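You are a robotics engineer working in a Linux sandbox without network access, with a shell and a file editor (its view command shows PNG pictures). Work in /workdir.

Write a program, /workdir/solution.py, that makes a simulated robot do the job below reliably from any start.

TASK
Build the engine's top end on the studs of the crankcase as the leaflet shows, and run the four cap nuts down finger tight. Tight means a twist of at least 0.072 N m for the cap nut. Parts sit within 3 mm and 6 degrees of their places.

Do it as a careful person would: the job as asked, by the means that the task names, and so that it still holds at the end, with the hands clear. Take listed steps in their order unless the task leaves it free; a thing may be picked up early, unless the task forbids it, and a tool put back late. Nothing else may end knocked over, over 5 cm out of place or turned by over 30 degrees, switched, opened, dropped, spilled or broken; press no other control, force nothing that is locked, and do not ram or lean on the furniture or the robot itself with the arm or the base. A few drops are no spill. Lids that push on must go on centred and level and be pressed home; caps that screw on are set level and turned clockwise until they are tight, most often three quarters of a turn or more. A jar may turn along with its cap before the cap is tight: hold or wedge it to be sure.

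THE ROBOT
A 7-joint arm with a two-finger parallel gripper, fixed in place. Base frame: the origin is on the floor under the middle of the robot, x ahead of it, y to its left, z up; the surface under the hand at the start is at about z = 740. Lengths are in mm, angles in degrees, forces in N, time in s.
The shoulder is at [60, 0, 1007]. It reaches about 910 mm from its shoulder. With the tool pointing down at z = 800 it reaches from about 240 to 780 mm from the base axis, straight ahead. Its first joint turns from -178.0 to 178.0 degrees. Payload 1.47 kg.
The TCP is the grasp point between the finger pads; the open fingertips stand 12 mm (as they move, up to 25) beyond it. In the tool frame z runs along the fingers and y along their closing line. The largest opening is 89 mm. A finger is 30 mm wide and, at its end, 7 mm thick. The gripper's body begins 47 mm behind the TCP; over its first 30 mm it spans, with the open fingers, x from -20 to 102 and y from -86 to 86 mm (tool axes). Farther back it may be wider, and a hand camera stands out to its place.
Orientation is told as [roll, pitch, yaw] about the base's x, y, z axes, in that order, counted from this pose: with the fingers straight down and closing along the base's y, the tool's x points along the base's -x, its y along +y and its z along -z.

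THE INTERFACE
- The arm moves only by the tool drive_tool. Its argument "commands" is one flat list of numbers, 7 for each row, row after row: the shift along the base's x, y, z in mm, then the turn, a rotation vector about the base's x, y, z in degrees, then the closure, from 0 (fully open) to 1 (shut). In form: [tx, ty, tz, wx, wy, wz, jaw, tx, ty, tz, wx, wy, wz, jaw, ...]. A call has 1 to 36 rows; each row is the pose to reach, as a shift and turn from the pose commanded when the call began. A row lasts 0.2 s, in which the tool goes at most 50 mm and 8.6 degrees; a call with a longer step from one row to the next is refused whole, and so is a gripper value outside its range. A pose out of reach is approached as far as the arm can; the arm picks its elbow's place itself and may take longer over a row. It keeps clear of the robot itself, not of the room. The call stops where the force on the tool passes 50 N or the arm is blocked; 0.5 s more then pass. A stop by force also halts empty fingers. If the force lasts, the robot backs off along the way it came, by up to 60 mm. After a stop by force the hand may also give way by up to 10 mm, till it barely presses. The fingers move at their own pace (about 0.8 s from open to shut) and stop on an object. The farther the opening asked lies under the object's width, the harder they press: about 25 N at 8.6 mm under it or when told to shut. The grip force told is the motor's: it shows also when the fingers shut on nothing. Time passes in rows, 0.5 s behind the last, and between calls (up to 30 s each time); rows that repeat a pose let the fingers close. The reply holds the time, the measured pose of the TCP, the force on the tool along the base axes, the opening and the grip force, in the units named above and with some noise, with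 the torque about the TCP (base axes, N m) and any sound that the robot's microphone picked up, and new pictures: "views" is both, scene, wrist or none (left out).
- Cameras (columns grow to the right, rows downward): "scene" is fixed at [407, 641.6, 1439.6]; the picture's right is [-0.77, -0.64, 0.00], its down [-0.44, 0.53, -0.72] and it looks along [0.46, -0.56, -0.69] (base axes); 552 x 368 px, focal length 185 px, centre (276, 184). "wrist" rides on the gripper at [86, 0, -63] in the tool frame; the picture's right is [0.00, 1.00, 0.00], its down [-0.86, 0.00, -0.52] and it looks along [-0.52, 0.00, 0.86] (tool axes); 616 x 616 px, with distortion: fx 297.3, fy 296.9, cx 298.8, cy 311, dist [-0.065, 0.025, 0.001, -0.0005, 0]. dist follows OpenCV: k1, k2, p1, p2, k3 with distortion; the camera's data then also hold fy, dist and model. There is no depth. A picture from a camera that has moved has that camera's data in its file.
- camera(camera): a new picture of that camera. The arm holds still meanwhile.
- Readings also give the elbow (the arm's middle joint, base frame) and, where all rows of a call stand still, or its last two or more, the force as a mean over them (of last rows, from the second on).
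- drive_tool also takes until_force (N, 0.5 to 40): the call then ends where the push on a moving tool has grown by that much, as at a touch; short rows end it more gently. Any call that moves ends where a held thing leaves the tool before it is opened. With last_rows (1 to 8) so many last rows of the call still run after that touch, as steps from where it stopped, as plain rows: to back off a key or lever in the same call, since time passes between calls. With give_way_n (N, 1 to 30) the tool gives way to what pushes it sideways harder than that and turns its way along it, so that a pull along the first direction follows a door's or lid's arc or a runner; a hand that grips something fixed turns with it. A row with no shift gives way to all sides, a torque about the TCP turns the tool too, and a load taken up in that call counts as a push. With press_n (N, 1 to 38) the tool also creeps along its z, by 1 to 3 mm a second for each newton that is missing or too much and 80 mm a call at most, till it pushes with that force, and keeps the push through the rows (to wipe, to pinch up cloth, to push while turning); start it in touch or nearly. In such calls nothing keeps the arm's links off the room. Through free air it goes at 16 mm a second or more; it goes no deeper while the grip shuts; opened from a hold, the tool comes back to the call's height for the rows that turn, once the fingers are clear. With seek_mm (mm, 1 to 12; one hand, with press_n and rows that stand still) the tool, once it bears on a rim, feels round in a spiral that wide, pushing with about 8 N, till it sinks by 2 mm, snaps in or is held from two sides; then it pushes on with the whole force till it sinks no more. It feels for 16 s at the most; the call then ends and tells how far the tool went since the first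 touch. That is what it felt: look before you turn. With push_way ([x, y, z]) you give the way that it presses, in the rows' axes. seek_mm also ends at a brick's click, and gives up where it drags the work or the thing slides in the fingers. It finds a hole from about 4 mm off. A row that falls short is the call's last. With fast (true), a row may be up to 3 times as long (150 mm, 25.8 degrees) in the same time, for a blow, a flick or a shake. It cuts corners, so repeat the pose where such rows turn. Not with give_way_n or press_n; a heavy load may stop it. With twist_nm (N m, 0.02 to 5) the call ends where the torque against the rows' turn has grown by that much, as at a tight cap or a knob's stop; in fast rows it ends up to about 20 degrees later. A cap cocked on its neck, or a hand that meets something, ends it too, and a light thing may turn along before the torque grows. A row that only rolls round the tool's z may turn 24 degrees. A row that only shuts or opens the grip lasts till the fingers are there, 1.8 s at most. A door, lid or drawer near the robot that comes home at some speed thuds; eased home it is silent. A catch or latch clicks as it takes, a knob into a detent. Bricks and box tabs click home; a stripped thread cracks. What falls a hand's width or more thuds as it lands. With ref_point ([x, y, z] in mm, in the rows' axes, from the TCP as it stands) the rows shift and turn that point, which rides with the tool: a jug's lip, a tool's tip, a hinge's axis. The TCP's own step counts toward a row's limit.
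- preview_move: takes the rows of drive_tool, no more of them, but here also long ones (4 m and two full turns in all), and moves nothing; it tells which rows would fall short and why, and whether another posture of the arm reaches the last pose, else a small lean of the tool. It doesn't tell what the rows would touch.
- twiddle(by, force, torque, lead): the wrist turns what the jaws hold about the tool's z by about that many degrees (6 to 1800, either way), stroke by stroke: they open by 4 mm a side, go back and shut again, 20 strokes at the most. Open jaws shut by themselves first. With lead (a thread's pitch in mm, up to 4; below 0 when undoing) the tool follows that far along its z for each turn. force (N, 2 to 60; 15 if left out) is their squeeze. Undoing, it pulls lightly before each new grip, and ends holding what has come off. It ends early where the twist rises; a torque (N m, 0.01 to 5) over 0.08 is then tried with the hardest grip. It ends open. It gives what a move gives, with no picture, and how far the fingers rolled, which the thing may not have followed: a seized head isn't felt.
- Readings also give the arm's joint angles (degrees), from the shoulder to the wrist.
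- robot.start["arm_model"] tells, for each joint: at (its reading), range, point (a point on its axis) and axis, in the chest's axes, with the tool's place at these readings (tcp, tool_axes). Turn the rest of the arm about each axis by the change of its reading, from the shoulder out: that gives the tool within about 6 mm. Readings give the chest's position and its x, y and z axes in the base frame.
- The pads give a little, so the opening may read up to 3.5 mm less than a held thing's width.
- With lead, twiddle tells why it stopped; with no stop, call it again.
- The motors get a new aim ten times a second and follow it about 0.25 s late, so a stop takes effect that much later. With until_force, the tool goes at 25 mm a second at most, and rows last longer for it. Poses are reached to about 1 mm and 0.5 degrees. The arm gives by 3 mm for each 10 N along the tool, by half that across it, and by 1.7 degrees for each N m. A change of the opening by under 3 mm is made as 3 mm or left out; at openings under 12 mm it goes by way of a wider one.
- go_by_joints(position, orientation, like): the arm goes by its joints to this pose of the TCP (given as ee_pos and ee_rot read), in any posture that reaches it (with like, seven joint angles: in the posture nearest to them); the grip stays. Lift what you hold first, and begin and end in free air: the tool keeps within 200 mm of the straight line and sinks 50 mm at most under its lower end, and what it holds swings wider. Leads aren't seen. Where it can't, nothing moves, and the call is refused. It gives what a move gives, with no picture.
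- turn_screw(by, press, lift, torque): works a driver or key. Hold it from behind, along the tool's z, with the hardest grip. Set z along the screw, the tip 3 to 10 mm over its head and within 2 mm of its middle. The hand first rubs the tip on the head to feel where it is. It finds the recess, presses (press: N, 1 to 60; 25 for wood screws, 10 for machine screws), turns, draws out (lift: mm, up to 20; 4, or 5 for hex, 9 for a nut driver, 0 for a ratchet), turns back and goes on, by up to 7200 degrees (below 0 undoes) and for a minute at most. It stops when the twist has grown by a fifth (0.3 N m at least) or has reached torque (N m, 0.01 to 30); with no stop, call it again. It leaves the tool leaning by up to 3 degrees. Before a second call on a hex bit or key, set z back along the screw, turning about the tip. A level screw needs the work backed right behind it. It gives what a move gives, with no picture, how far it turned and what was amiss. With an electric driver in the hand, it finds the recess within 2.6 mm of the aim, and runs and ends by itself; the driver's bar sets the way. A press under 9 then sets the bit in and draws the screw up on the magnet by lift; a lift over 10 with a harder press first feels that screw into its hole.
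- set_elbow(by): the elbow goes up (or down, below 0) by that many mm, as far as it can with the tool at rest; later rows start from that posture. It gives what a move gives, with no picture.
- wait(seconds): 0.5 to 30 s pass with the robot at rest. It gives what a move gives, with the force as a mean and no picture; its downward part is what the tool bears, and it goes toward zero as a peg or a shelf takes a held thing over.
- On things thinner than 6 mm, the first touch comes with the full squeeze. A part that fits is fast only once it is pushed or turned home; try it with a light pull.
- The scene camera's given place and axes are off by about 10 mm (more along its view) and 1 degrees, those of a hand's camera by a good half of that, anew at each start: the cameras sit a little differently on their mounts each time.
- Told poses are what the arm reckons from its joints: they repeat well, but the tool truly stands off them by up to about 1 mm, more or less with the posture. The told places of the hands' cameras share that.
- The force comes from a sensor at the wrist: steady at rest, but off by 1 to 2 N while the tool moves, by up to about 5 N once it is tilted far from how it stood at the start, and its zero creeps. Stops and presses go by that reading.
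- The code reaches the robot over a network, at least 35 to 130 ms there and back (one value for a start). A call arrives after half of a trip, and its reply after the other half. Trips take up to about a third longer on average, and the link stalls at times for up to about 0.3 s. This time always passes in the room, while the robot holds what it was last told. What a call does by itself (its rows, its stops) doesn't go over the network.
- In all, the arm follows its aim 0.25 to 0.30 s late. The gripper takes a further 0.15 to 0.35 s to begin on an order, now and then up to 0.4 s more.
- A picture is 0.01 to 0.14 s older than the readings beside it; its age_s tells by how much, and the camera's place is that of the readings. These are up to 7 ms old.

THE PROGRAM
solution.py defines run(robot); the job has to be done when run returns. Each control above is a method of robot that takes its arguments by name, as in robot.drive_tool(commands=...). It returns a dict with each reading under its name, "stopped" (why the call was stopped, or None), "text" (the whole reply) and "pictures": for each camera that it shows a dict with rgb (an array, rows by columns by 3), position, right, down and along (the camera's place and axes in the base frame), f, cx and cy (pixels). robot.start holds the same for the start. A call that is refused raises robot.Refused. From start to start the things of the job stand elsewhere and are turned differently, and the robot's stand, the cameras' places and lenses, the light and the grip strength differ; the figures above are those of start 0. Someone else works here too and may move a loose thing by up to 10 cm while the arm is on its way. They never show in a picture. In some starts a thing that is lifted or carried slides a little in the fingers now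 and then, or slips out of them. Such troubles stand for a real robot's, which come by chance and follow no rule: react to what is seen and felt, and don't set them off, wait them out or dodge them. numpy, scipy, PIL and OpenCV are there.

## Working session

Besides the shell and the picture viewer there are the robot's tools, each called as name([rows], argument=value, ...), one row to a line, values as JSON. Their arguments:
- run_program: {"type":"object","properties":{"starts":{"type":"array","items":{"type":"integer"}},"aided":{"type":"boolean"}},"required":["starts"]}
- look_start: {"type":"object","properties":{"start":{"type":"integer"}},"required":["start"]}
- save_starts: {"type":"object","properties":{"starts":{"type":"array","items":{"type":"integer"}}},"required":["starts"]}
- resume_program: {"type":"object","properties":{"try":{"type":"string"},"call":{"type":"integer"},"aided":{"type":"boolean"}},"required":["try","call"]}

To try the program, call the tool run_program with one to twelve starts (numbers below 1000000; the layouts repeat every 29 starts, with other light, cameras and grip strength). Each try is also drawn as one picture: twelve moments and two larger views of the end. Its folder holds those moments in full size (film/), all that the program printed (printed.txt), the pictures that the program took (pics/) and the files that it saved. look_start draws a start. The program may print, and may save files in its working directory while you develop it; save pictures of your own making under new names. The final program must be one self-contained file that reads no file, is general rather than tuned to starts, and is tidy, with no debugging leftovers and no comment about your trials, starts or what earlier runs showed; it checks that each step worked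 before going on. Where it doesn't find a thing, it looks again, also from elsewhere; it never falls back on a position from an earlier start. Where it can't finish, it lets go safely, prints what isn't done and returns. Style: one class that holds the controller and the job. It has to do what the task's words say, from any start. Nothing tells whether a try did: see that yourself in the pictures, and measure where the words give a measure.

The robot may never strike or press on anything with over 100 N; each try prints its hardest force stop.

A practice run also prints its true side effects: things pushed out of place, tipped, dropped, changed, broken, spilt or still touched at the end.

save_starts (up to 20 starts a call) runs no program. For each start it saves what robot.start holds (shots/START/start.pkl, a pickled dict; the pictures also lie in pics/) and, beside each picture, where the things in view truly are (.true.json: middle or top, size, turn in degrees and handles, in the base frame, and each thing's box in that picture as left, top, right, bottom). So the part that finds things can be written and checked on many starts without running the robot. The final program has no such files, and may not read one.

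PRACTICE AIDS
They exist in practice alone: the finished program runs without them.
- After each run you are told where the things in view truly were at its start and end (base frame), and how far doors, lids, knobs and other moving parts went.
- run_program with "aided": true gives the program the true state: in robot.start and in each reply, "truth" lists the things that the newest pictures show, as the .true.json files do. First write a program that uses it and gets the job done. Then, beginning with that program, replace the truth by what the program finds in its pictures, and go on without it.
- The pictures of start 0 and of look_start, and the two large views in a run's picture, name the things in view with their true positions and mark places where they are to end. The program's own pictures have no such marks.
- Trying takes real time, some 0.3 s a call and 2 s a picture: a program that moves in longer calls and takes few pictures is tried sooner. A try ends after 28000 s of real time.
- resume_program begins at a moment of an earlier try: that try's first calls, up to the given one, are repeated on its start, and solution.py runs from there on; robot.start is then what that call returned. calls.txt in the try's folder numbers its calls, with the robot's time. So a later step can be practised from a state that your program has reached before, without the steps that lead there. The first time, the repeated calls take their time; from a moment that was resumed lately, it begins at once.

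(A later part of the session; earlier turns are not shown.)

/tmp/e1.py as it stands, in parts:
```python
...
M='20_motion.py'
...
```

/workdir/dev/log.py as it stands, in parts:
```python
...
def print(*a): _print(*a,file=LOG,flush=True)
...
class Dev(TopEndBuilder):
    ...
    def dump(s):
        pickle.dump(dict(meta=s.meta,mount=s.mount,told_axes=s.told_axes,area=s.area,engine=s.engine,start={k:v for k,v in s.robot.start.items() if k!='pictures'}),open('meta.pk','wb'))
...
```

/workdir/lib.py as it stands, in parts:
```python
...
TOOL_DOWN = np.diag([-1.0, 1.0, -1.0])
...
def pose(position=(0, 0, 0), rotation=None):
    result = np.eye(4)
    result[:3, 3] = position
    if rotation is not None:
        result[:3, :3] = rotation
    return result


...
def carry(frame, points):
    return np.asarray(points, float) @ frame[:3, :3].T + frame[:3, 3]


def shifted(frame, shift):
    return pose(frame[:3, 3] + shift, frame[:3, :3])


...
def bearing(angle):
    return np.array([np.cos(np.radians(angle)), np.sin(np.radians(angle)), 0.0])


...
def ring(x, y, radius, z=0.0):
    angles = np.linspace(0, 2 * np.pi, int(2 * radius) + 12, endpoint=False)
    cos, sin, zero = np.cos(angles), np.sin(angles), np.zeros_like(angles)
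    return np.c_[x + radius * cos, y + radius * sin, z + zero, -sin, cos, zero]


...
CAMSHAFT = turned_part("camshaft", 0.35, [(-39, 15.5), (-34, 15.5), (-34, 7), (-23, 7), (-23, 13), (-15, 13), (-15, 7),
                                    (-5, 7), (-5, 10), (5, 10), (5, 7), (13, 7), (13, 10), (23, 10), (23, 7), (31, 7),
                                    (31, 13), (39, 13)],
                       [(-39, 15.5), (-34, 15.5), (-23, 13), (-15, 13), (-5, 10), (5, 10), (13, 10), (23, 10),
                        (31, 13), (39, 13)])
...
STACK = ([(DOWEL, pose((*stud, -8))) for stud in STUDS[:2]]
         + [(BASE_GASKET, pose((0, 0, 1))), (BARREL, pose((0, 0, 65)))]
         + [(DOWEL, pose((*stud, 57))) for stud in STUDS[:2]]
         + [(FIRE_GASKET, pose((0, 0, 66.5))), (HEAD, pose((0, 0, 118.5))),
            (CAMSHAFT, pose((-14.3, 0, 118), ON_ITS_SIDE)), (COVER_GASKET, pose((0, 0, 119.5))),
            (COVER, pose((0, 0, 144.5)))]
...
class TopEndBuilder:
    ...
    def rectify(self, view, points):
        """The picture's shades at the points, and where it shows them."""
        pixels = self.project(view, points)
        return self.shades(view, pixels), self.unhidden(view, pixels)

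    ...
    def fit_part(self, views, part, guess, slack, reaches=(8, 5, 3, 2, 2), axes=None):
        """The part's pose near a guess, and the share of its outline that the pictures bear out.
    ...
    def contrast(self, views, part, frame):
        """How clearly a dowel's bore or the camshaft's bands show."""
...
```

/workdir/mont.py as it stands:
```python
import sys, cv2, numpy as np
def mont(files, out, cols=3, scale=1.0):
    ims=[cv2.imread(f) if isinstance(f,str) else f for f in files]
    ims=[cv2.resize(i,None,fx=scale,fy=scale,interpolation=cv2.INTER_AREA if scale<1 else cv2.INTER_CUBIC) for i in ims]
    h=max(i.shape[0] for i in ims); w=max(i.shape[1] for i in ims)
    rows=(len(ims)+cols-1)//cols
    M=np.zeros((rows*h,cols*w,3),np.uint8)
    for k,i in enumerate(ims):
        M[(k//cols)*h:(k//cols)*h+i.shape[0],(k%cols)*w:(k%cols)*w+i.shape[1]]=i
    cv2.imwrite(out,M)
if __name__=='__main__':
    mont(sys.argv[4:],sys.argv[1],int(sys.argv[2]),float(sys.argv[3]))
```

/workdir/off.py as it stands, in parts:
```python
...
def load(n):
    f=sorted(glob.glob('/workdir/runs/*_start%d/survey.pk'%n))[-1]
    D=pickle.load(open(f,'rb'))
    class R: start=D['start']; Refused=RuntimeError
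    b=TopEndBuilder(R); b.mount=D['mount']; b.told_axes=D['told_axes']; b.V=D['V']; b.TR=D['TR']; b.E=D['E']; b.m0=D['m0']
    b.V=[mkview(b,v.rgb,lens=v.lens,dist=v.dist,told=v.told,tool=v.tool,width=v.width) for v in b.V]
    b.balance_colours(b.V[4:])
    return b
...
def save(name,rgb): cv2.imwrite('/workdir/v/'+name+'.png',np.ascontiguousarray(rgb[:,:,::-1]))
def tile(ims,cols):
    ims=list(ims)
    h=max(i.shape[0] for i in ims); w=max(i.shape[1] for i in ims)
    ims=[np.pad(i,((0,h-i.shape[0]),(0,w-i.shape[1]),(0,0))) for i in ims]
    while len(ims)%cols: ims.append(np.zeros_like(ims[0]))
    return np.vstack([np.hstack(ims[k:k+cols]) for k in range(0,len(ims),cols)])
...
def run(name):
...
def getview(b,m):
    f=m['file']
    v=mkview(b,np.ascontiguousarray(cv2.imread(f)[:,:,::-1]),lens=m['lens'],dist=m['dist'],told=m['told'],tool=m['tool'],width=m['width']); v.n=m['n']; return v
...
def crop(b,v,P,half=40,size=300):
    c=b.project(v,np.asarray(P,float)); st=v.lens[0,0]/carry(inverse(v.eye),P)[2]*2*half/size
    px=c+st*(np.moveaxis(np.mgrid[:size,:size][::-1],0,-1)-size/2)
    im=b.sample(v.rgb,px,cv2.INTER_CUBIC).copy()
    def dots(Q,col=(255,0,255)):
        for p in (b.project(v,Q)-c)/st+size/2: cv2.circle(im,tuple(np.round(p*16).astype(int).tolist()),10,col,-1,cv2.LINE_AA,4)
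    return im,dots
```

```bash
cd /workdir
sed -n '/== camshaft/,$p' runs/050_start156/log.txt | cut -c1-170 | head -40; echo; sed -n '/== camshaft/,$p' runs/050_start21/log.txt | cut -c1-170 | head -90
```

```text
 890 == camshaft #477 real 843
 899   locate camshaft [-148, 62, 13] r504 moved 4.0 
 899   take camshaft lean 14 roll -0 open 31 cost 9.0 seat 
 909   confirm 0.10 [0.2 0.1 1.2] 
the camshaft has been moved; trying again
 944   swing refused
 976 stock bk0.96 rk0.70 cr0.87 ct0.72 ct0.46 ct0.81 ct0.81 ct0.76 ct0.72
 996   locate camshaft [-149, 63, 15] r506 moved 2.8 
 996   take camshaft lean 15 roll -0 open 89 cost 7.8 seat 
1011   confirm 0.20 [ 0.9 -0.8  0.5] 
1022   held w80.8
1027   inspect [0. 0. 0.] [0. 0. 0.] 
1035   lowered to -0.0 [-0.7  0.5 -1. ]
1048   fitted 0.55 [-1.8 -0.6  2.5] tilt 1.9
1048   examined False 
the camshaft has stuck over its seat; trying again
the camshaft can't be got at; trying again
1104 stock ct0.46 bk0.95 rk0.78 cr0.80 ct0.84 ct0.78 ct0.74 ct0.74 ct0.72
the camshaft can't be got at; trying again
1173 stock ct0.46 bk0.97 rk0.76 cr0.83 ct0.82 ct0.82 ct0.79 ct0.81 ct0.71
the camshaft can't be got at; trying again
1202   swing refused
1230 stock ct0.46 bk0.87 rk0.82 cr0.80 ct0.84 ct0.81 ct0.80 ct0.77 ct0.71
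the camshaft can't be got at; trying again
1294 stock ct0.46 bk0.98 rk0.77 cr0.86 ct0.84 ct0.82 ct0.77 ct0.73 ct0.68
the camshaft can't be got at; trying again
1330   swing refused
1352 stock ct0.46 bk0.92 rk0.74 cr0.78 ct0.83 ct0.81 ct0.77 ct0.68 ct0.72
the camshaft can't be got at; trying again
1409 stock ct0.46 bk0.94 rk0.82 cr0.84 ct0.84 ct0.80 ct0.79 ct0.79 ct0.70
the camshaft can't be got at; trying again
1462 stock ct0.46 bk0.90 rk0.82 cr0.82 ct0.89 ct0.79 ct0.76 ct0.71 ct0.66
the camshaft can't be got at; trying again
1501   swing refused
1533 stock ct0.46 bk0.95 rk0.76 cr0.87 ct0.77 ct0.79 ct0.78 ct0.79 ct0.66
the camshaft can't be got at; trying again
1592 stock ct0.46 bk0.96 rk0.81 cr0.78 ct0.83 ct0.79 ct0.72 ct0.74 ct0.71
the camshaft can't be got at; trying again
1661 stock ct0.46 bk0.97 rk0.79 cr0.84 ct0.83 ct0.83 ct0.79 ct0.80 ct0.69
the camshaft can't be got at; trying again

 791 == camshaft #429 real 717
 810   locate camshaft [98, -63, 27] r491 moved 16.5 
 810   take camshaft lean 14 roll -0 open 31 cost 7.4 seat 
 823   confirm 0.00 [0.6 1.2 0.2] 
the camshaft has been moved; trying again
 894 stock bk0.95 rk0.86 cr0.93 ct0.94 ct0.67 ct0.87 ct0.88 ct0.83 ct0.76
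 913   locate camshaft [98, -63, 26] r491 moved 1.2 
 913   take camshaft lean 15 roll 0 open 31 cost 10.9 seat 
 923   confirm 0.00 [0.6 0.6 0.6] 
the camshaft has been moved; trying again
 982 stock bk0.95 rk0.72 cr0.73 ct0.95 ct0.69 ct0.87 ct0.82 ct0.76 ct0.60
 999   locate camshaft [106, -78, 27] r479 moved 0.4 
 999   take camshaft lean -0 roll -20 open 31 cost 9.9 seat 
1015   confirm 0.00 [-1.2 -1.5 -1. ] 
the camshaft has been moved; trying again
1070 stock bk0.98 rk0.71 cr0.96 ct0.96 ct0.62 ct0.87 ct0.89 ct0.81 ct0.69
1098   locate camshaft [99, -63, 27] r491 moved 18.2 
1098   take camshaft lean -30 roll -9 open 31 cost 11.1 seat 
1111   confirm 0.50 [-0.5 -0.2 -3.9] 
1124   held w21.8
1130   inspect [0. 0. 0.] [0. 0. 0.] 
1138   lowered to +0.0 [ 0.4  0.9 -1.9]
1150   fitted 0.62 [-0.2 -1.1  5.6] tilt 12.3
1150   examined False 
the camshaft has stuck over its seat; trying again
1150   take camshaft lean 3 roll -0 open 27 cost 9.6 seat 
1169   held w21.1
1174   inspect [0. 0. 0.] [0. 0. 0.] 
1182   lowered to +1.3 [0.7 1.5 1.3]
1194   fitted 0.59 [-0.  -1.2  4.5] tilt 12.2
1194   examined False 
the camshaft has stuck over its seat; trying again
1194   take camshaft lean 3 roll -0 open 27 cost 10.1 seat 
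1216   held w21.1
1218   inspect [0. 0. 0.] [0. 0. 0.] 
1227   lowered to +0.9 [0.4 1.4 0.3]
1239   fitted 0.54 [-0.5 -0.9  4. ] tilt 10.4
1239   examined False 
the camshaft has stuck over its seat; trying again
1239   take camshaft lean 5 roll -0 open 27 cost 10.6 seat 
1259   held w21.1
1262   inspect [0. 0. 0.] [0. 0. 0.] 
1271   lowered to +0.8 [ 0.4  0.7 -0.7]
1283   fitted 0.55 [-0.2 -0.3  4. ] tilt 11.1
1283   examined False 
the camshaft has stuck over its seat; trying again
1283   take camshaft lean 4 roll -0 open 27 cost 10.5 seat 
1303   held w21.1
1306   inspect [0. 0. 0.] [0. 0. 0.] 
      #724 drive z988.0 F[0.1, 0.3, -1.5] w20.7 stopped in row 7: the force on the tool changed by as much as was asked; the commanded pose now lies on the row's line, as
1315   lowered to +1.0 [ 0.1  0.3 -1.5]
1326   fitted 0.54 [ 0.6 -0.9  3.8] tilt 10.1
1326   examined False 
the camshaft has stuck over its seat; trying again
1326   take camshaft lean 5 roll -0 open 31 cost 9.4 seat 
1348   held w21.1
1350   inspect [0. 0. 0.] [0. 0. 0.] 
1359   lowered to +0.9 [ 0.1  1.  -0.2]
1371   fitted 0.57 [ 0.  -1.1  4.1] tilt 11.8
1371   examined False 
the camshaft has stuck over its seat; trying again
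1371   take camshaft lean 3 roll -0 open 27 cost 10.4 seat 
1391   held w21.1
1394   inspect [0. 0. 0.] [0. 0. 0.] 
1403   lowered to +0.9 [ 0.1  1.3 -0.2]
1415   fitted 0.49 [-0.  -1.   4.4] tilt 9.9
1415   examined False 
the camshaft has stuck over its seat; trying again
1415   take camshaft lean 5 roll -0 open 31 cost 9.2 seat 
1436   held w20.7
1438   inspect [0. 0. 0.] [0. 0. 0.] 
1447   lowered to +0.9 [-0.7  0.6  0.9]
1459   fitted 0.54 [-1.2 -0.9  8.6] tilt 7.5
1459   examined False 
the camshaft has stuck over its seat; trying again
1459   take camshaft lean -0 roll 1 open 89 cost 3.6 seat 
      #839 drive z1001.3 F[-0.4, 1.1, 0.8] w88.4 stopped in row 3: the force on the tool changed by as much as was asked; the commanded pose now lies on the row's line, a
something is in the fingers' way to the camshaft; trying again
1518 stock ct0.62 bk0.99 rk0.77 cr0.96 ct0.95 ct0.85 ct0.84 ct0.81 ct0.70
1518   take camshaft lean -0 roll 1 open 89 cost 7.6 seat 
      #868 drive z1001.3 F[-0.3, 1.1, 0.6] w88.4 stopped in row 3: the force on the tool changed by as much as was asked; the commanded pose now lies on the row's line, a
something is in the fingers' way to the camshaft; trying again
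1589 stock ct0.62 bk0.98 rk0.88 cr0.95 ct0.96 ct0.88 ct0.83 ct0.82 ct0.74
1589   take camshaft lean 8 roll -0 open 27 cost 9.3 seat 
1615   held w20.7
1618   inspect [0. 0. 0.] [0. 0. 0.] 
1627   lowered to +1.3 [0.1 0.2 1.9]
1639   fitted 0.51 [-1.8 -0.7  1.7] tilt 2.9
1639   examined True 
1639 == cover gasket #926 real 1349
```

```bash
cd /workdir && cat > /tmp/c1.py <<'EOF'
import sys; sys.path.insert(0,'/workdir')
from off import *
ims=[]
for r in ('050_start156','050_start21'):
    b=run(r); seat=b.engine@STACK[8][1]
    ms=[m for m in b.M if m['tag']=='sits' and m['info'][0]=='camshaft']
    for m in ms[:2]+ms[-2:]:
        v=getview(b,m); im,d=crop(b,v,seat[:3,3],60,400); d(carry(seat,CAMSHAFT.lines[::3,:3])); ims.append(im)
save('c1',tile(ims,4))
EOF
python3 /tmp/c1.py
```

```text
(no output)
```

View /workdir/v/c1.png

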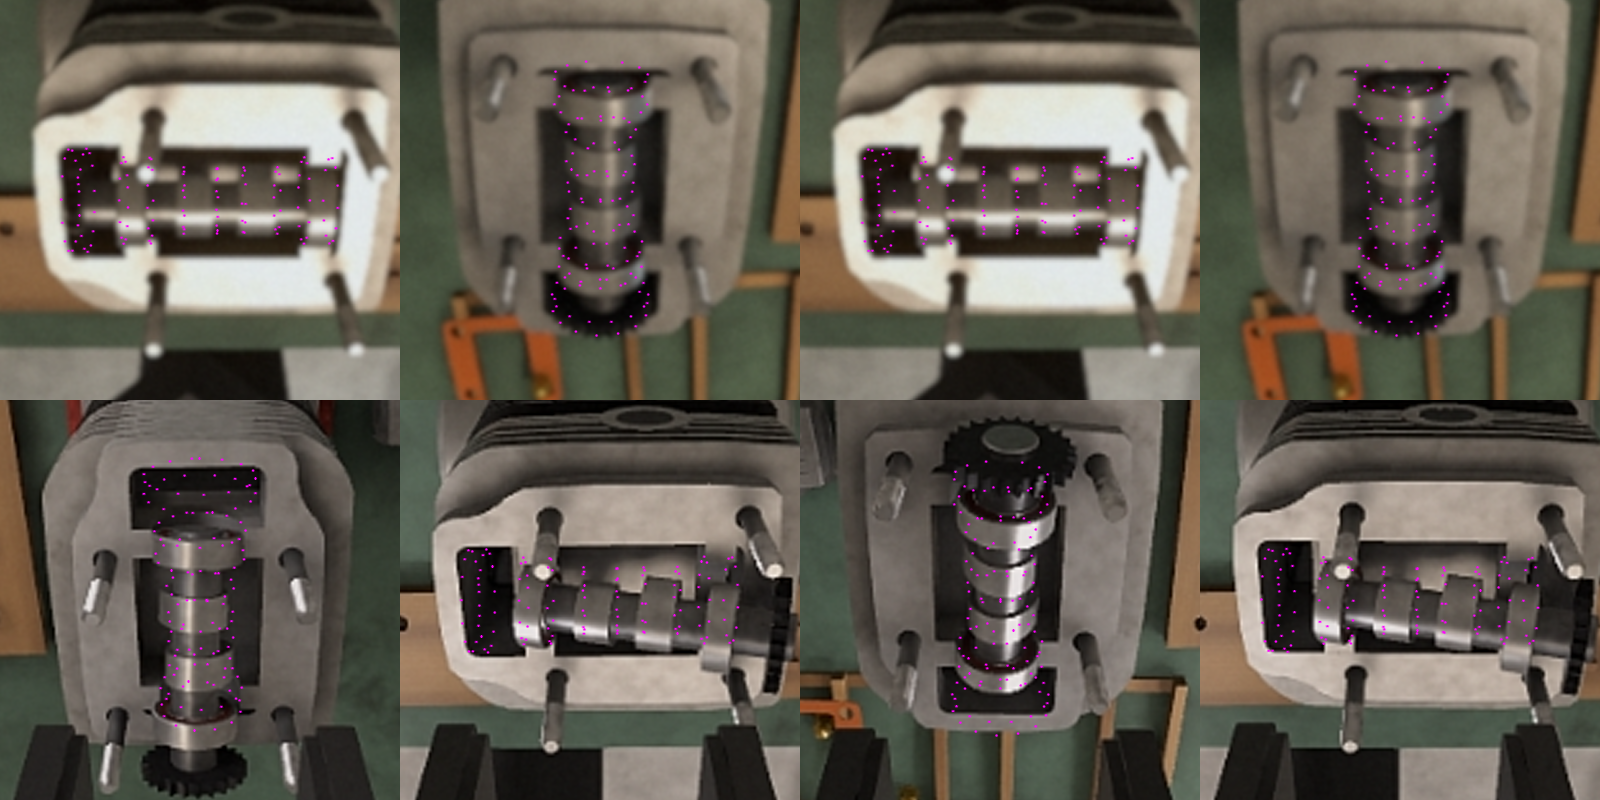

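```bash
cd /workdir && cat src/40_edges.py && cat > /tmp/c2.py <<'EOF'
import sys; sys.path.insert(0,'/workdir')
from off import *
ims=[]
for r in ('050_start21','050_start156'):
    b=run(r)
    ms=[m for m in b.M if m['tag'] in('locate','confirm') and m['info'][0]=='camshaft']
    print([(m['n'],m['tag']) for m in ms])
    cs=[m for m in ms if m['tag']=='confirm']
    for m in (ms[:5]+ms[-3:] if r.endswith('21') else ms[:3]+ms[-1:]):
        F=[c for c in cs if c['n']>=m['n']][0]['info'][1]
        v=getview(b,m); im,d=crop(b,v,F[:3,3],70,400); d(carry(F,CAMSHAFT.lines[::3,:3])); ims.append(im)
save('c2',tile(ims,4))
EOF
python3 /tmp/c2.py
```

```text
    # ------------------------------------------------------------------ fitting outlines to pictures

    def nearest_edges(self, view, points, tangents, reach):
        """For each outline point: the edge's pixel across the outline, its normal and its weight."""
        pixels = self.project(view, points)
        along = unit(self.project(view, points + 0.5 * tangents) - pixels)
        normals = along[:, ::-1] * (1, -1)
        offsets = np.arange(-reach - 1, reach + 1.1, 0.5)
        probes = pixels[:, None] + offsets[:, None] * normals[:, None]
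        profile = sum(self.shades(view, probes + side * along[:, None]) for side in (-1, 0, 1)) / 3
        slope = np.linalg.norm(profile[:, 2:] - profile[:, :-2], axis=-1)
        before, here, after = slope[:, :-2], slope[:, 1:-1], slope[:, 2:]
        peaks = np.where((here >= before) & (here > after), here, 0)
        best = np.argmax(peaks * np.exp(-(offsets[2:-2] / reach) ** 2), 1)
        before, here, after, peak = (a[np.arange(len(best)), best] for a in (before, here, after, peaks))
        found = offsets[2:-2][best] + 0.25 * (after - before) / np.maximum(2 * here - before - after, 1e-6) * (peak > 0)
        visible = self.unhidden(view, probes[:, [0, -1]]).all(1)
        weights = visible * peak ** 2 / (peak ** 2 + 0.15 ** 2)
        return pixels + found[:, None] * normals, normals, weights, visible

    def fit(self, views, outline, slack, reaches):
        """Adjusts values, from zero, until outline(values, view) lies on the pictures' edges.

        `slack` tells how far each value may be off. Returns the values and the
        share of the visible outline that lies on an edge.
        """
        slack = np.array(slack, float)
        values, share = np.zeros(len(slack)), 0.0
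        for reach in reaches:
            rows, misses, weights, shown = [], [], [], 0
            for view in views:
                points, tangents = outline(values, view)
                targets, normals, weight, visible = self.nearest_edges(view, points, tangents, reach)
                pixels = self.project(view, points)
                rows.append(np.stack([np.sum((self.project(view, outline(values + step, view)[0]) - pixels) * normals, 1)
                                      for step in 0.01 * np.diag(slack)], 1) / 0.01)
                misses.append(np.sum((targets - pixels) * normals, 1))
                weights.append(weight)
                shown += visible.sum()
            rows, misses, weights = np.vstack(rows), np.concatenate(misses), np.concatenate(weights)
            change = np.zeros(len(values))
            for scale in np.array([1, 0.6, 0.4, 0.25, 0.25, 0.25]) * reach:
                trust = weights / (1 + ((misses - rows @ change) / scale) ** 2) ** 2
                normal = rows.T @ (rows * trust[:, None]) + np.eye(len(values))
                change = np.linalg.solve(normal, rows.T @ (trust * misses) - values / slack)
            values = values + change * slack
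            share = np.sum(weights * (np.abs(misses - rows @ change) < 1)) / max(shown, 20)
        return values, share

    @staticmethod
    def lines_of(part, eye):
        """Points and tangents of the lines that a part shows to an eye, all in the part's frame."""
        if part.profile is None:
            return part.lines
        lines = [part.lines]
        for (z0, r0), (z1, r1) in zip(part.profile, part.profile[1:]):
            if z1 > z0:
                count = int((z1 - z0) / 1.2) + 1
                parts = (np.arange(count) + 0.5) / count
                z, radius, slope = z0 + parts * (z1 - z0), r0 + parts * (r1 - r0), (r1 - r0) / (z1 - z0)
                cosine = (radius + slope * (eye[2] - z)) / np.hypot(eye[0], eye[1])
                z, radius, cosine = (a[np.abs(cosine) < 1] for a in (z, radius, cosine))
                for side in (-1, 1):
                    angle = np.arctan2(eye[1], eye[0]) + side * np.arccos(cosine)
                    points = np.c_[radius * np.cos(angle), radius * np.sin(angle), z]
                    normals = np.c_[np.cos(angle), np.sin(angle), np.full(len(z), -slope)]
                    lines.append(np.c_[points, unit(np.cross(normals, eye - points))])
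        lines = np.vstack(lines)
        probes = lines[:, None, :3] + np.arange(1.0, 30, 1.5)[:, None] * unit(eye - lines[:, :3])[:, None]
        inside = np.hypot(probes[..., 0], probes[..., 1]) + 0.1 < np.interp(probes[..., 2], *part.profile.T, 0, 0)
        return lines[~inside.any(1)]

    def fit_part(self, views, part, guess, slack, reaches=(8, 5, 3, 2, 2), axes=None):
        """The part's pose near a guess, and the share of its outline that the pictures bear out.

        `slack` holds three shifts and three turns along `axes`, the base's if none are given.
        """
        axes = np.eye(3) if axes is None else axes[:3, :3]
        lines = {id(view): self.lines_of(part, carry(inverse(guess), view.eye[:3, 3])) for view in views}

        def placed(values):
            return pose(guess[:3, 3] + axes @ values[:3], spin(axes @ values[3:]) @ guess[:3, :3])

        def outline(values, view):
            frame, own = placed(values), lines[id(view)]
            return carry(frame, own[:, :3]), own[:, 3:] @ frame[:3, :3].T

        values, share = self.fit(views, outline, slack, reaches)
        return placed(values), share
[(432, 'locate'), (436, 'locate'), (439, 'locate'), (441, 'locate'), (448, 'confirm'), (481, 'locate'), (483, 'locate'), (490, 'confirm'), (521, 'locate'), (524, 'locate'), (534, 'confirm'), (562, 'locate'), (566, 'locate'), (569, 'locate'), (572, 'locate'), (579, 'confirm')]
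[(480, 'locate'), (482, 'locate'), (489, 'confirm'), (523, 'locate'), (525, 'locate'), (532, 'confirm')]
```

View /workdir/v/c2.png

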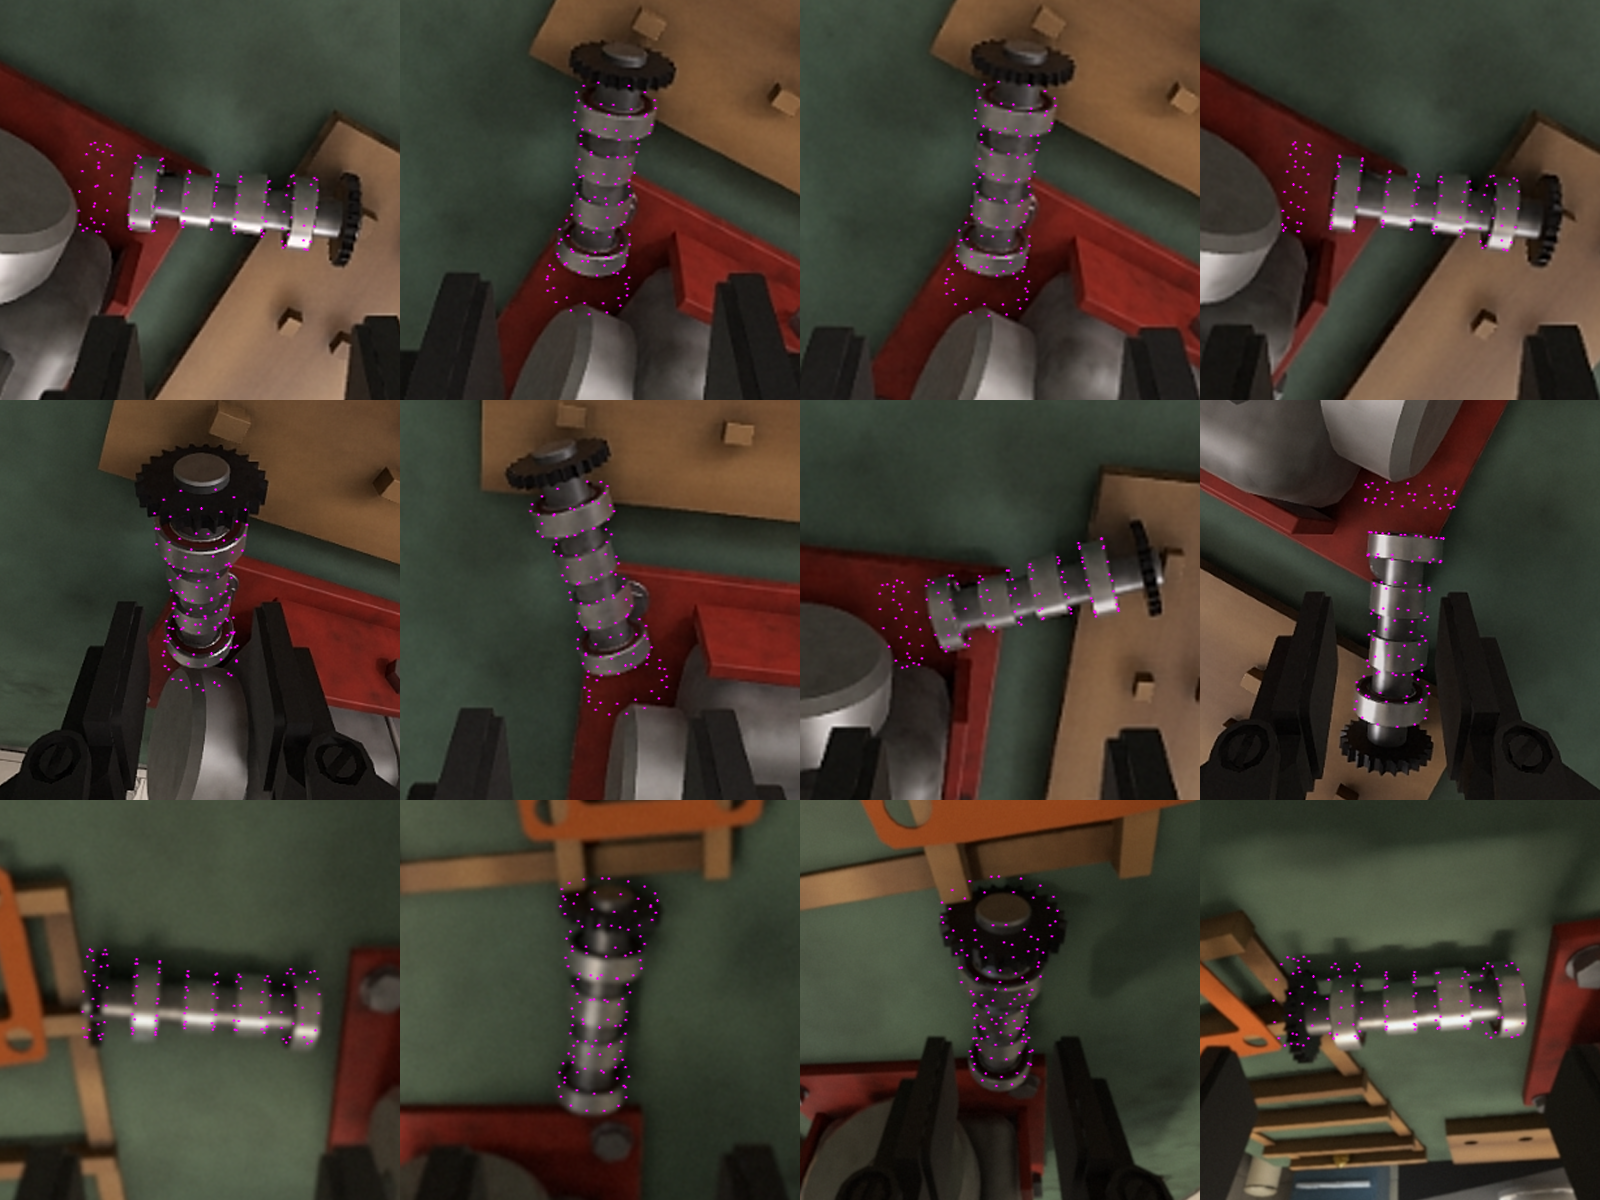

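```bash
cd /workdir && cat > /tmp/c3.py <<'EOF'
import sys; sys.path.insert(0,'/workdir')
from off import *
import os
# cache camshaft views of all runs
out=[]
for d in sorted(glob.glob('/workdir/runs/0[345]*')):
    if not os.path.exists(d+'/meta.pk') or not os.path.exists(d+'/ground.pk'): continue
    r=d.split('/')[-1]
    D=pickle.load(open(d+'/meta.pk','rb'))
    if len(D['meta'])<20 or D['meta'][0]['tag']!='survey': continue
    try: b=run(r)
    except Exception as e: print(r,e); continue
    ms=[m for m in b.M if m['tag'] in('locate','confirm','sits','inspect') and 'file' in m and ((m.get('info') or [''])[0]=='camshaft' if m['tag']!='inspect' else m['held'] and m['held'][0]=='camshaft')]
    if ms: out.append((r,[(m['n'],m['tag']) for m in ms]))
pickle.dump(out,open('/tmp/camlist.pk','wb'))
print(len(out)); print([ (r,len(l)) for r,l in out])
EOF
python3 /tmp/c3.py; grep -h -A40 "== camshaft" runs/04[2-4]*/log.txt runs/050*/log.txt | awk '/== camshaft/{f=1} f&&/fitted/{print; f=0}' | cut -c6- | sort -k2n | head -60
```

```text
42
[('033_start1', 6), ('033_start10', 6), ('033_start18', 8), ('033_start2', 6), ('033_start4', 3), ('041_start59', 6), ('041_start64', 6), ('041_start65', 8), ('041_start67', 14), ('041_start70', 6), ('041_start71', 6), ('041_start74', 9), ('042_start102', 6), ('042_start105', 6), ('042_start87', 14), ('042_start88', 6), ('042_start89', 6), ('042_start91', 9), ('042_start92', 16), ('042_start95', 6), ('042_start98', 6), ('044_start118', 6), ('044_start119', 6), ('044_start125', 12), ('044_start126', 9), ('044_start127', 6), ('044_start128', 9), ('044_start129', 6), ('044_start130', 6), ('044_start132', 9), ('044_start135', 12), ('050_start156', 9), ('050_start158', 6), ('050_start20', 6), ('050_start21', 43), ('050_start22', 6), ('050_start23',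 6), ('050_start24', 6), ('050_start25', 6), ('050_start26', 6), ('050_start27', 9), ('050_start28', 6)]
  fitted 0.53 [-1.7  0.1  0.9] tilt 1.6
  fitted 0.53 [0.1 0.2 0.5] tilt 1.2
  fitted 0.54 [-0.3 -0.5 -0.3] tilt 0.8
  fitted 0.55 [-1.8  0.2  0.6] tilt 1.8
  fitted 0.55 [-1.8 -0.6  2.5] tilt 1.9
  fitted 0.56 [1.2 0.3 0.2] tilt 0.2
  fitted 0.57 [-0.4 -0.5  0.3] tilt 1.4
  fitted 0.57 [-0.5  0.4  1.5] tilt 2.6
  fitted 0.57 [-1.1  0.4  0. ] tilt 0.8
  fitted 0.57 [-1.6  0.5 -1. ] tilt 1.4
  fitted 0.58 [ 0.3 -0.4  0.7] tilt 1.9
  fitted 0.58 [-1.4  0.4  0.1] tilt 0.9
  fitted 0.59 [ 0.1 -0.5  0.6] tilt 1.4
  fitted 0.59 [ 0.9  0.2 -0.6] tilt 1.0
  fitted 0.59 [-0.3  0.1  1.5] tilt 2.8
  fitted 0.60 [ 1.4  0.6 -0.6] tilt 0.1
  fitted 0.60 [0.5 0.1 0.3] tilt 0.6
  fitted 0.60 [0.9 0.4 0.2] tilt 1.5
  fitted 0.61 [ 0.9 -0.7 -1.1] tilt 1.6
  fitted 0.61 [-0.5 -0.2  0.8] tilt 1.2
  fitted 0.61 [-1.3  0.3 -0.1] tilt 0.4
  fitted 0.61 [-1.7 -0.3 -0.2] tilt 1.2
  fitted 0.62 [-0.2 -1.1  5.6] tilt 12.3
  fitted 0.62 [-1.6 -1.4 -1. ] tilt 0.8
  fitted 0.63 [-0.1  0.1 -0.4] tilt 0.9
  fitted 0.63 [-1.3 -0.  -0.4] tilt 0.4
  fitted 0.64 [-1.6 -0.3 -0.1] tilt 0.6
  fitted 0.64 [-2.2  0.2  0.3] tilt 0.9
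  fitted 0.66 [-0.2 -0.3 -0.4] tilt 0.9
  fitted 0.67 [-0.7 -0.5  0.3] tilt 0.8
```

```bash
cd /workdir && cat > /tmp/c4.py <<'EOF'
import sys; sys.path.insert(0,'/workdir')
from off import *
L=pickle.load(open('/tmp/camlist.pk','rb'))
FLIP=pose((0,0,16),TOOL_DOWN)
SP=np.vstack([ring(0,0,r,-36.5)[::2,:3] for r in (10,13)])
def dark(b,V,F):
    o=[]
    for v in V:
        sh,seen=b.rectify(v,carry(F,SP))
        if seen.sum()>5: o.append(np.percentile(2*np.log(sh.max(-1))[seen],35))
    return np.mean(o) if o else np.nan
for r,l in L:
    b=run(r); M={m['n']:m for m in b.M}; s=r+': '
    for i,(n,tag) in enumerate(l):
        if tag=='confirm':
            F=M[n]['info'][1]; V=[getview(b,M[k]) for k,t in l[max(i-2,0):i] if t=='locate']; v=[getview(b,M[n])]
            if V:
                G,sh=b.fit_part(v,CAMSHAFT,F,(3,3,4,8,8,4))
                oth=[b.fit_part(v,CAMSHAFT,shifted(F,50*bearing(a)),(3,3,4,8,8,4)) for a in (0,90,180,270)]
                s+=' [%.1f %.1f | c %.1f sh %.2f ct %.2f | off %.2f %.1f]'%(dark(b,V,F),dark(b,V,F@FLIP),dark(b,v,F),sh,b.contrast(v,CAMSHAFT,G),max(o[1] for o in oth),np.nanmin([dark(b,v,o[0]) for o in oth]))
    ss=[k for k,t in l if t=='sits'][-2:]
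    if ss:
        V=[getview(b,M[k]) for k in ss]; F=b.engine@STACK[8][1]; s+=' seat %.1f %.1f'%(dark(b,V,F),dark(b,V,F@FLIP))
    print(s,flush=True)
EOF
python3 /tmp/c4.py
```

```text
033_start1:  [3.6 4.9 | c 3.3 sh 0.51 ct 0.16 | off 0.30 4.2] seat 3.1 4.8
033_start10:  [3.5 4.6 | c 3.4 sh 0.52 ct 0.44 | off 0.34 4.5] seat 3.3 5.0
033_start18:  [3.5 4.6 | c 2.8 sh 0.61 ct 0.12 | off 0.54 4.4] [3.4 4.5 | c 3.5 sh 0.60 ct 0.48 | off 0.41 4.5]
033_start2:  [3.2 4.6 | c 3.0 sh 0.47 ct 0.41 | off 0.32 3.9] seat 3.4 5.0
033_start4:  [3.3 4.5 | c 3.1 sh 0.49 ct 0.44 | off 0.25 3.2]
041_start59:  [3.4 4.7 | c 3.1 sh 0.58 ct 0.56 | off 0.32 4.0] seat 3.2 4.9
041_start64:  [3.4 4.7 | c 2.2 sh 0.59 ct 0.28 | off 0.40 3.4] seat 3.3 5.0
041_start65:  [3.5 4.7 | c 3.1 sh 0.51 ct 0.47 | off 0.28 4.1] seat 3.4 5.1
041_start67:  [3.3 4.8 | c 3.3 sh 0.52 ct 0.61 | off 0.29 4.0] seat 3.4 5.0
041_start70:  [3.7 4.7 | c 3.0 sh 0.58 ct 0.11 | off 0.33 4.3] seat 3.3 4.6
041_start71:  [3.4 5.2 | c 3.3 sh 0.60 ct 0.52 | off 0.36 4.0] seat 3.3 4.9
041_start74:  [3.6 4.7 | c 3.0 sh 0.40 ct -0.65 | off 0.19 4.2] [3.4 4.6 | c 3.2 sh 0.56 ct 0.70 | off 0.23 4.1] seat 3.4 5.1
042_start102:  [3.4 5.0 | c 3.1 sh 0.53 ct 0.59 | off 0.33 4.0] seat 3.2 5.1
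042_start105:  [3.4 4.6 | c 2.6 sh 0.62 ct 0.51 | off 0.34 3.8] seat 3.1 5.1
042_start87:  [3.6 4.2 | c 3.2 sh 0.50 ct 0.59 | off 0.28 3.9] [3.3 4.4 | c 3.4 sh 0.54 ct 0.68 | off 0.13 4.5] seat 3.4 4.8
042_start88:  [3.4 4.7 | c 3.1 sh 0.60 ct 0.66 | off 0.20 4.2] seat 3.2 5.0
042_start89:  [3.2 5.0 | c 3.0 sh 0.58 ct 0.45 | off 0.41 3.9] seat 3.5 5.0
042_start91:  [3.2 4.4 | c 3.2 sh 0.52 ct 0.62 | off 0.39 3.7] [3.3 4.7 | c 3.2 sh 0.52 ct 0.51 | off 0.31 4.1] seat 3.7 4.8
042_start92:  [3.8 4.7 | c 3.3 sh 0.61 ct 0.66 | off 0.30 3.8] [3.0 4.2 | c 3.1 sh 0.50 ct 0.47 | off 0.37 4.0] seat 3.5 4.7
042_start95:  [3.4 5.1 | c 3.4 sh 0.55 ct 0.43 | off 0.23 4.5] seat 3.4 5.0
042_start98:  [3.6 4.6 | c 3.3 sh 0.50 ct 0.50 | off 0.31 4.1] seat 3.1 4.7
044_start118:  [3.3 4.7 | c 3.3 sh 0.45 ct 0.47 | off 0.29 4.1] seat 3.5 4.9
044_start119:  [3.9 4.6 | c 3.6 sh 0.48 ct 0.38 | off 0.28 4.4] seat 3.4 4.9
044_start125:  [3.2 4.6 | c 3.5 sh 0.45 ct 0.39 | off 0.28 4.1] seat 3.4 5.1
044_start126:  [3.5 4.5 | c 3.0 sh 0.42 ct 0.29 | off 0.24 3.8] [3.3 4.7 | c 3.0 sh 0.46 ct 0.57 | off 0.20 3.9] seat 3.1 5.1
044_start127:  [3.6 4.6 | c 3.3 sh 0.55 ct 0.34 | off 0.33 4.4] seat 3.5 4.7
044_start128:  [3.6 4.8 | c 3.0 sh 0.67 ct 0.05 | off 0.35 4.2] [3.6 4.9 | c 3.5 sh 0.41 ct 0.55 | off 0.31 4.0] seat 3.6 5.1
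044_start129:  [3.5 5.1 | c 3.1 sh 0.47 ct 0.52 | off 0.33 4.1] seat 3.4 4.9
044_start130:  [3.9 4.4 | c 3.0 sh 0.50 ct 0.58 | off 0.26 4.1] seat 3.6 5.0
044_start132:  [3.4 4.7 | c 2.8 sh 0.57 ct -0.23 | off 0.38 3.9] [3.2 4.6 | c 2.8 sh 0.53 ct 0.53 | off 0.35 3.9] seat 3.2 5.1
044_start135:  [3.7 4.2 | c 3.6 sh 0.52 ct -0.14 | off 0.33 4.1] [3.8 4.2 | c 3.8 sh 0.56 ct -0.14 | off 0.47 4.1] [3.5 4.3 | c 3.5 sh 0.51 ct 0.52 | off 0.25 3.9] seat 3.6 4.8
050_start156:  [3.3 4.0 | c 2.9 sh 0.42 ct 0.06 | off 0.20 4.2] [3.5 4.2 | c 3.2 sh 0.34 ct 0.11 | off 0.28 4.4] seat 3.2 5.1
050_start158:  [3.5 5.2 | c 3.0 sh 0.56 ct 0.61 | off 0.29 3.8] seat 3.3 4.8
050_start20:  [3.9 4.6 | c 3.3 sh 0.50 ct 0.58 | off 0.25 3.3] seat 3.5 4.8
050_start21:  [4.4 3.8 | c 4.0 sh 0.61 ct -0.02 | off 0.42 4.1] [4.3 3.6 | c 4.1 sh 0.59 ct -0.02 | off 0.38 4.0] [3.8 4.4 | c 2.9 sh 0.66 ct -0.07 | off 0.35 3.8] [4.2 3.6 | c 4.6 sh 0.46 ct 0.30 | off 0.37 3.9] seat 3.6 3.9
050_start22:  [3.6 4.8 | c 3.1 sh 0.64 ct 0.58 | off 0.28 4.1] seat 3.2 4.7
050_start23:  [3.7 4.8 | c 3.2 sh 0.55 ct 0.13 | off 0.29 4.2] seat 3.4 4.8
050_start24:  [3.6 4.9 | c 3.3 sh 0.55 ct 0.54 | off 0.27 4.5] seat 3.3 4.7
050_start25:  [3.5 4.7 | c 3.1 sh 0.59 ct 0.56 | off 0.29 4.4] seat 3.3 4.9
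050_start26:  [3.7 4.2 | c 3.5 sh 0.56 ct 0.54 | off 0.37 4.2] seat 3.3 4.8
050_start27:  [3.6 4.2 | c 3.6 sh 0.50 ct 0.52 | off 0.33 3.9] [3.2 4.4 | c 3.1 sh 0.59 ct 0.66 | off 0.26 4.3] seat 3.1 4.7
050_start28:  [3.6 4.8 | c 3.2 sh 0.65 ct 0.24 | off 0.48 4.1] seat 3.4 4.4
```

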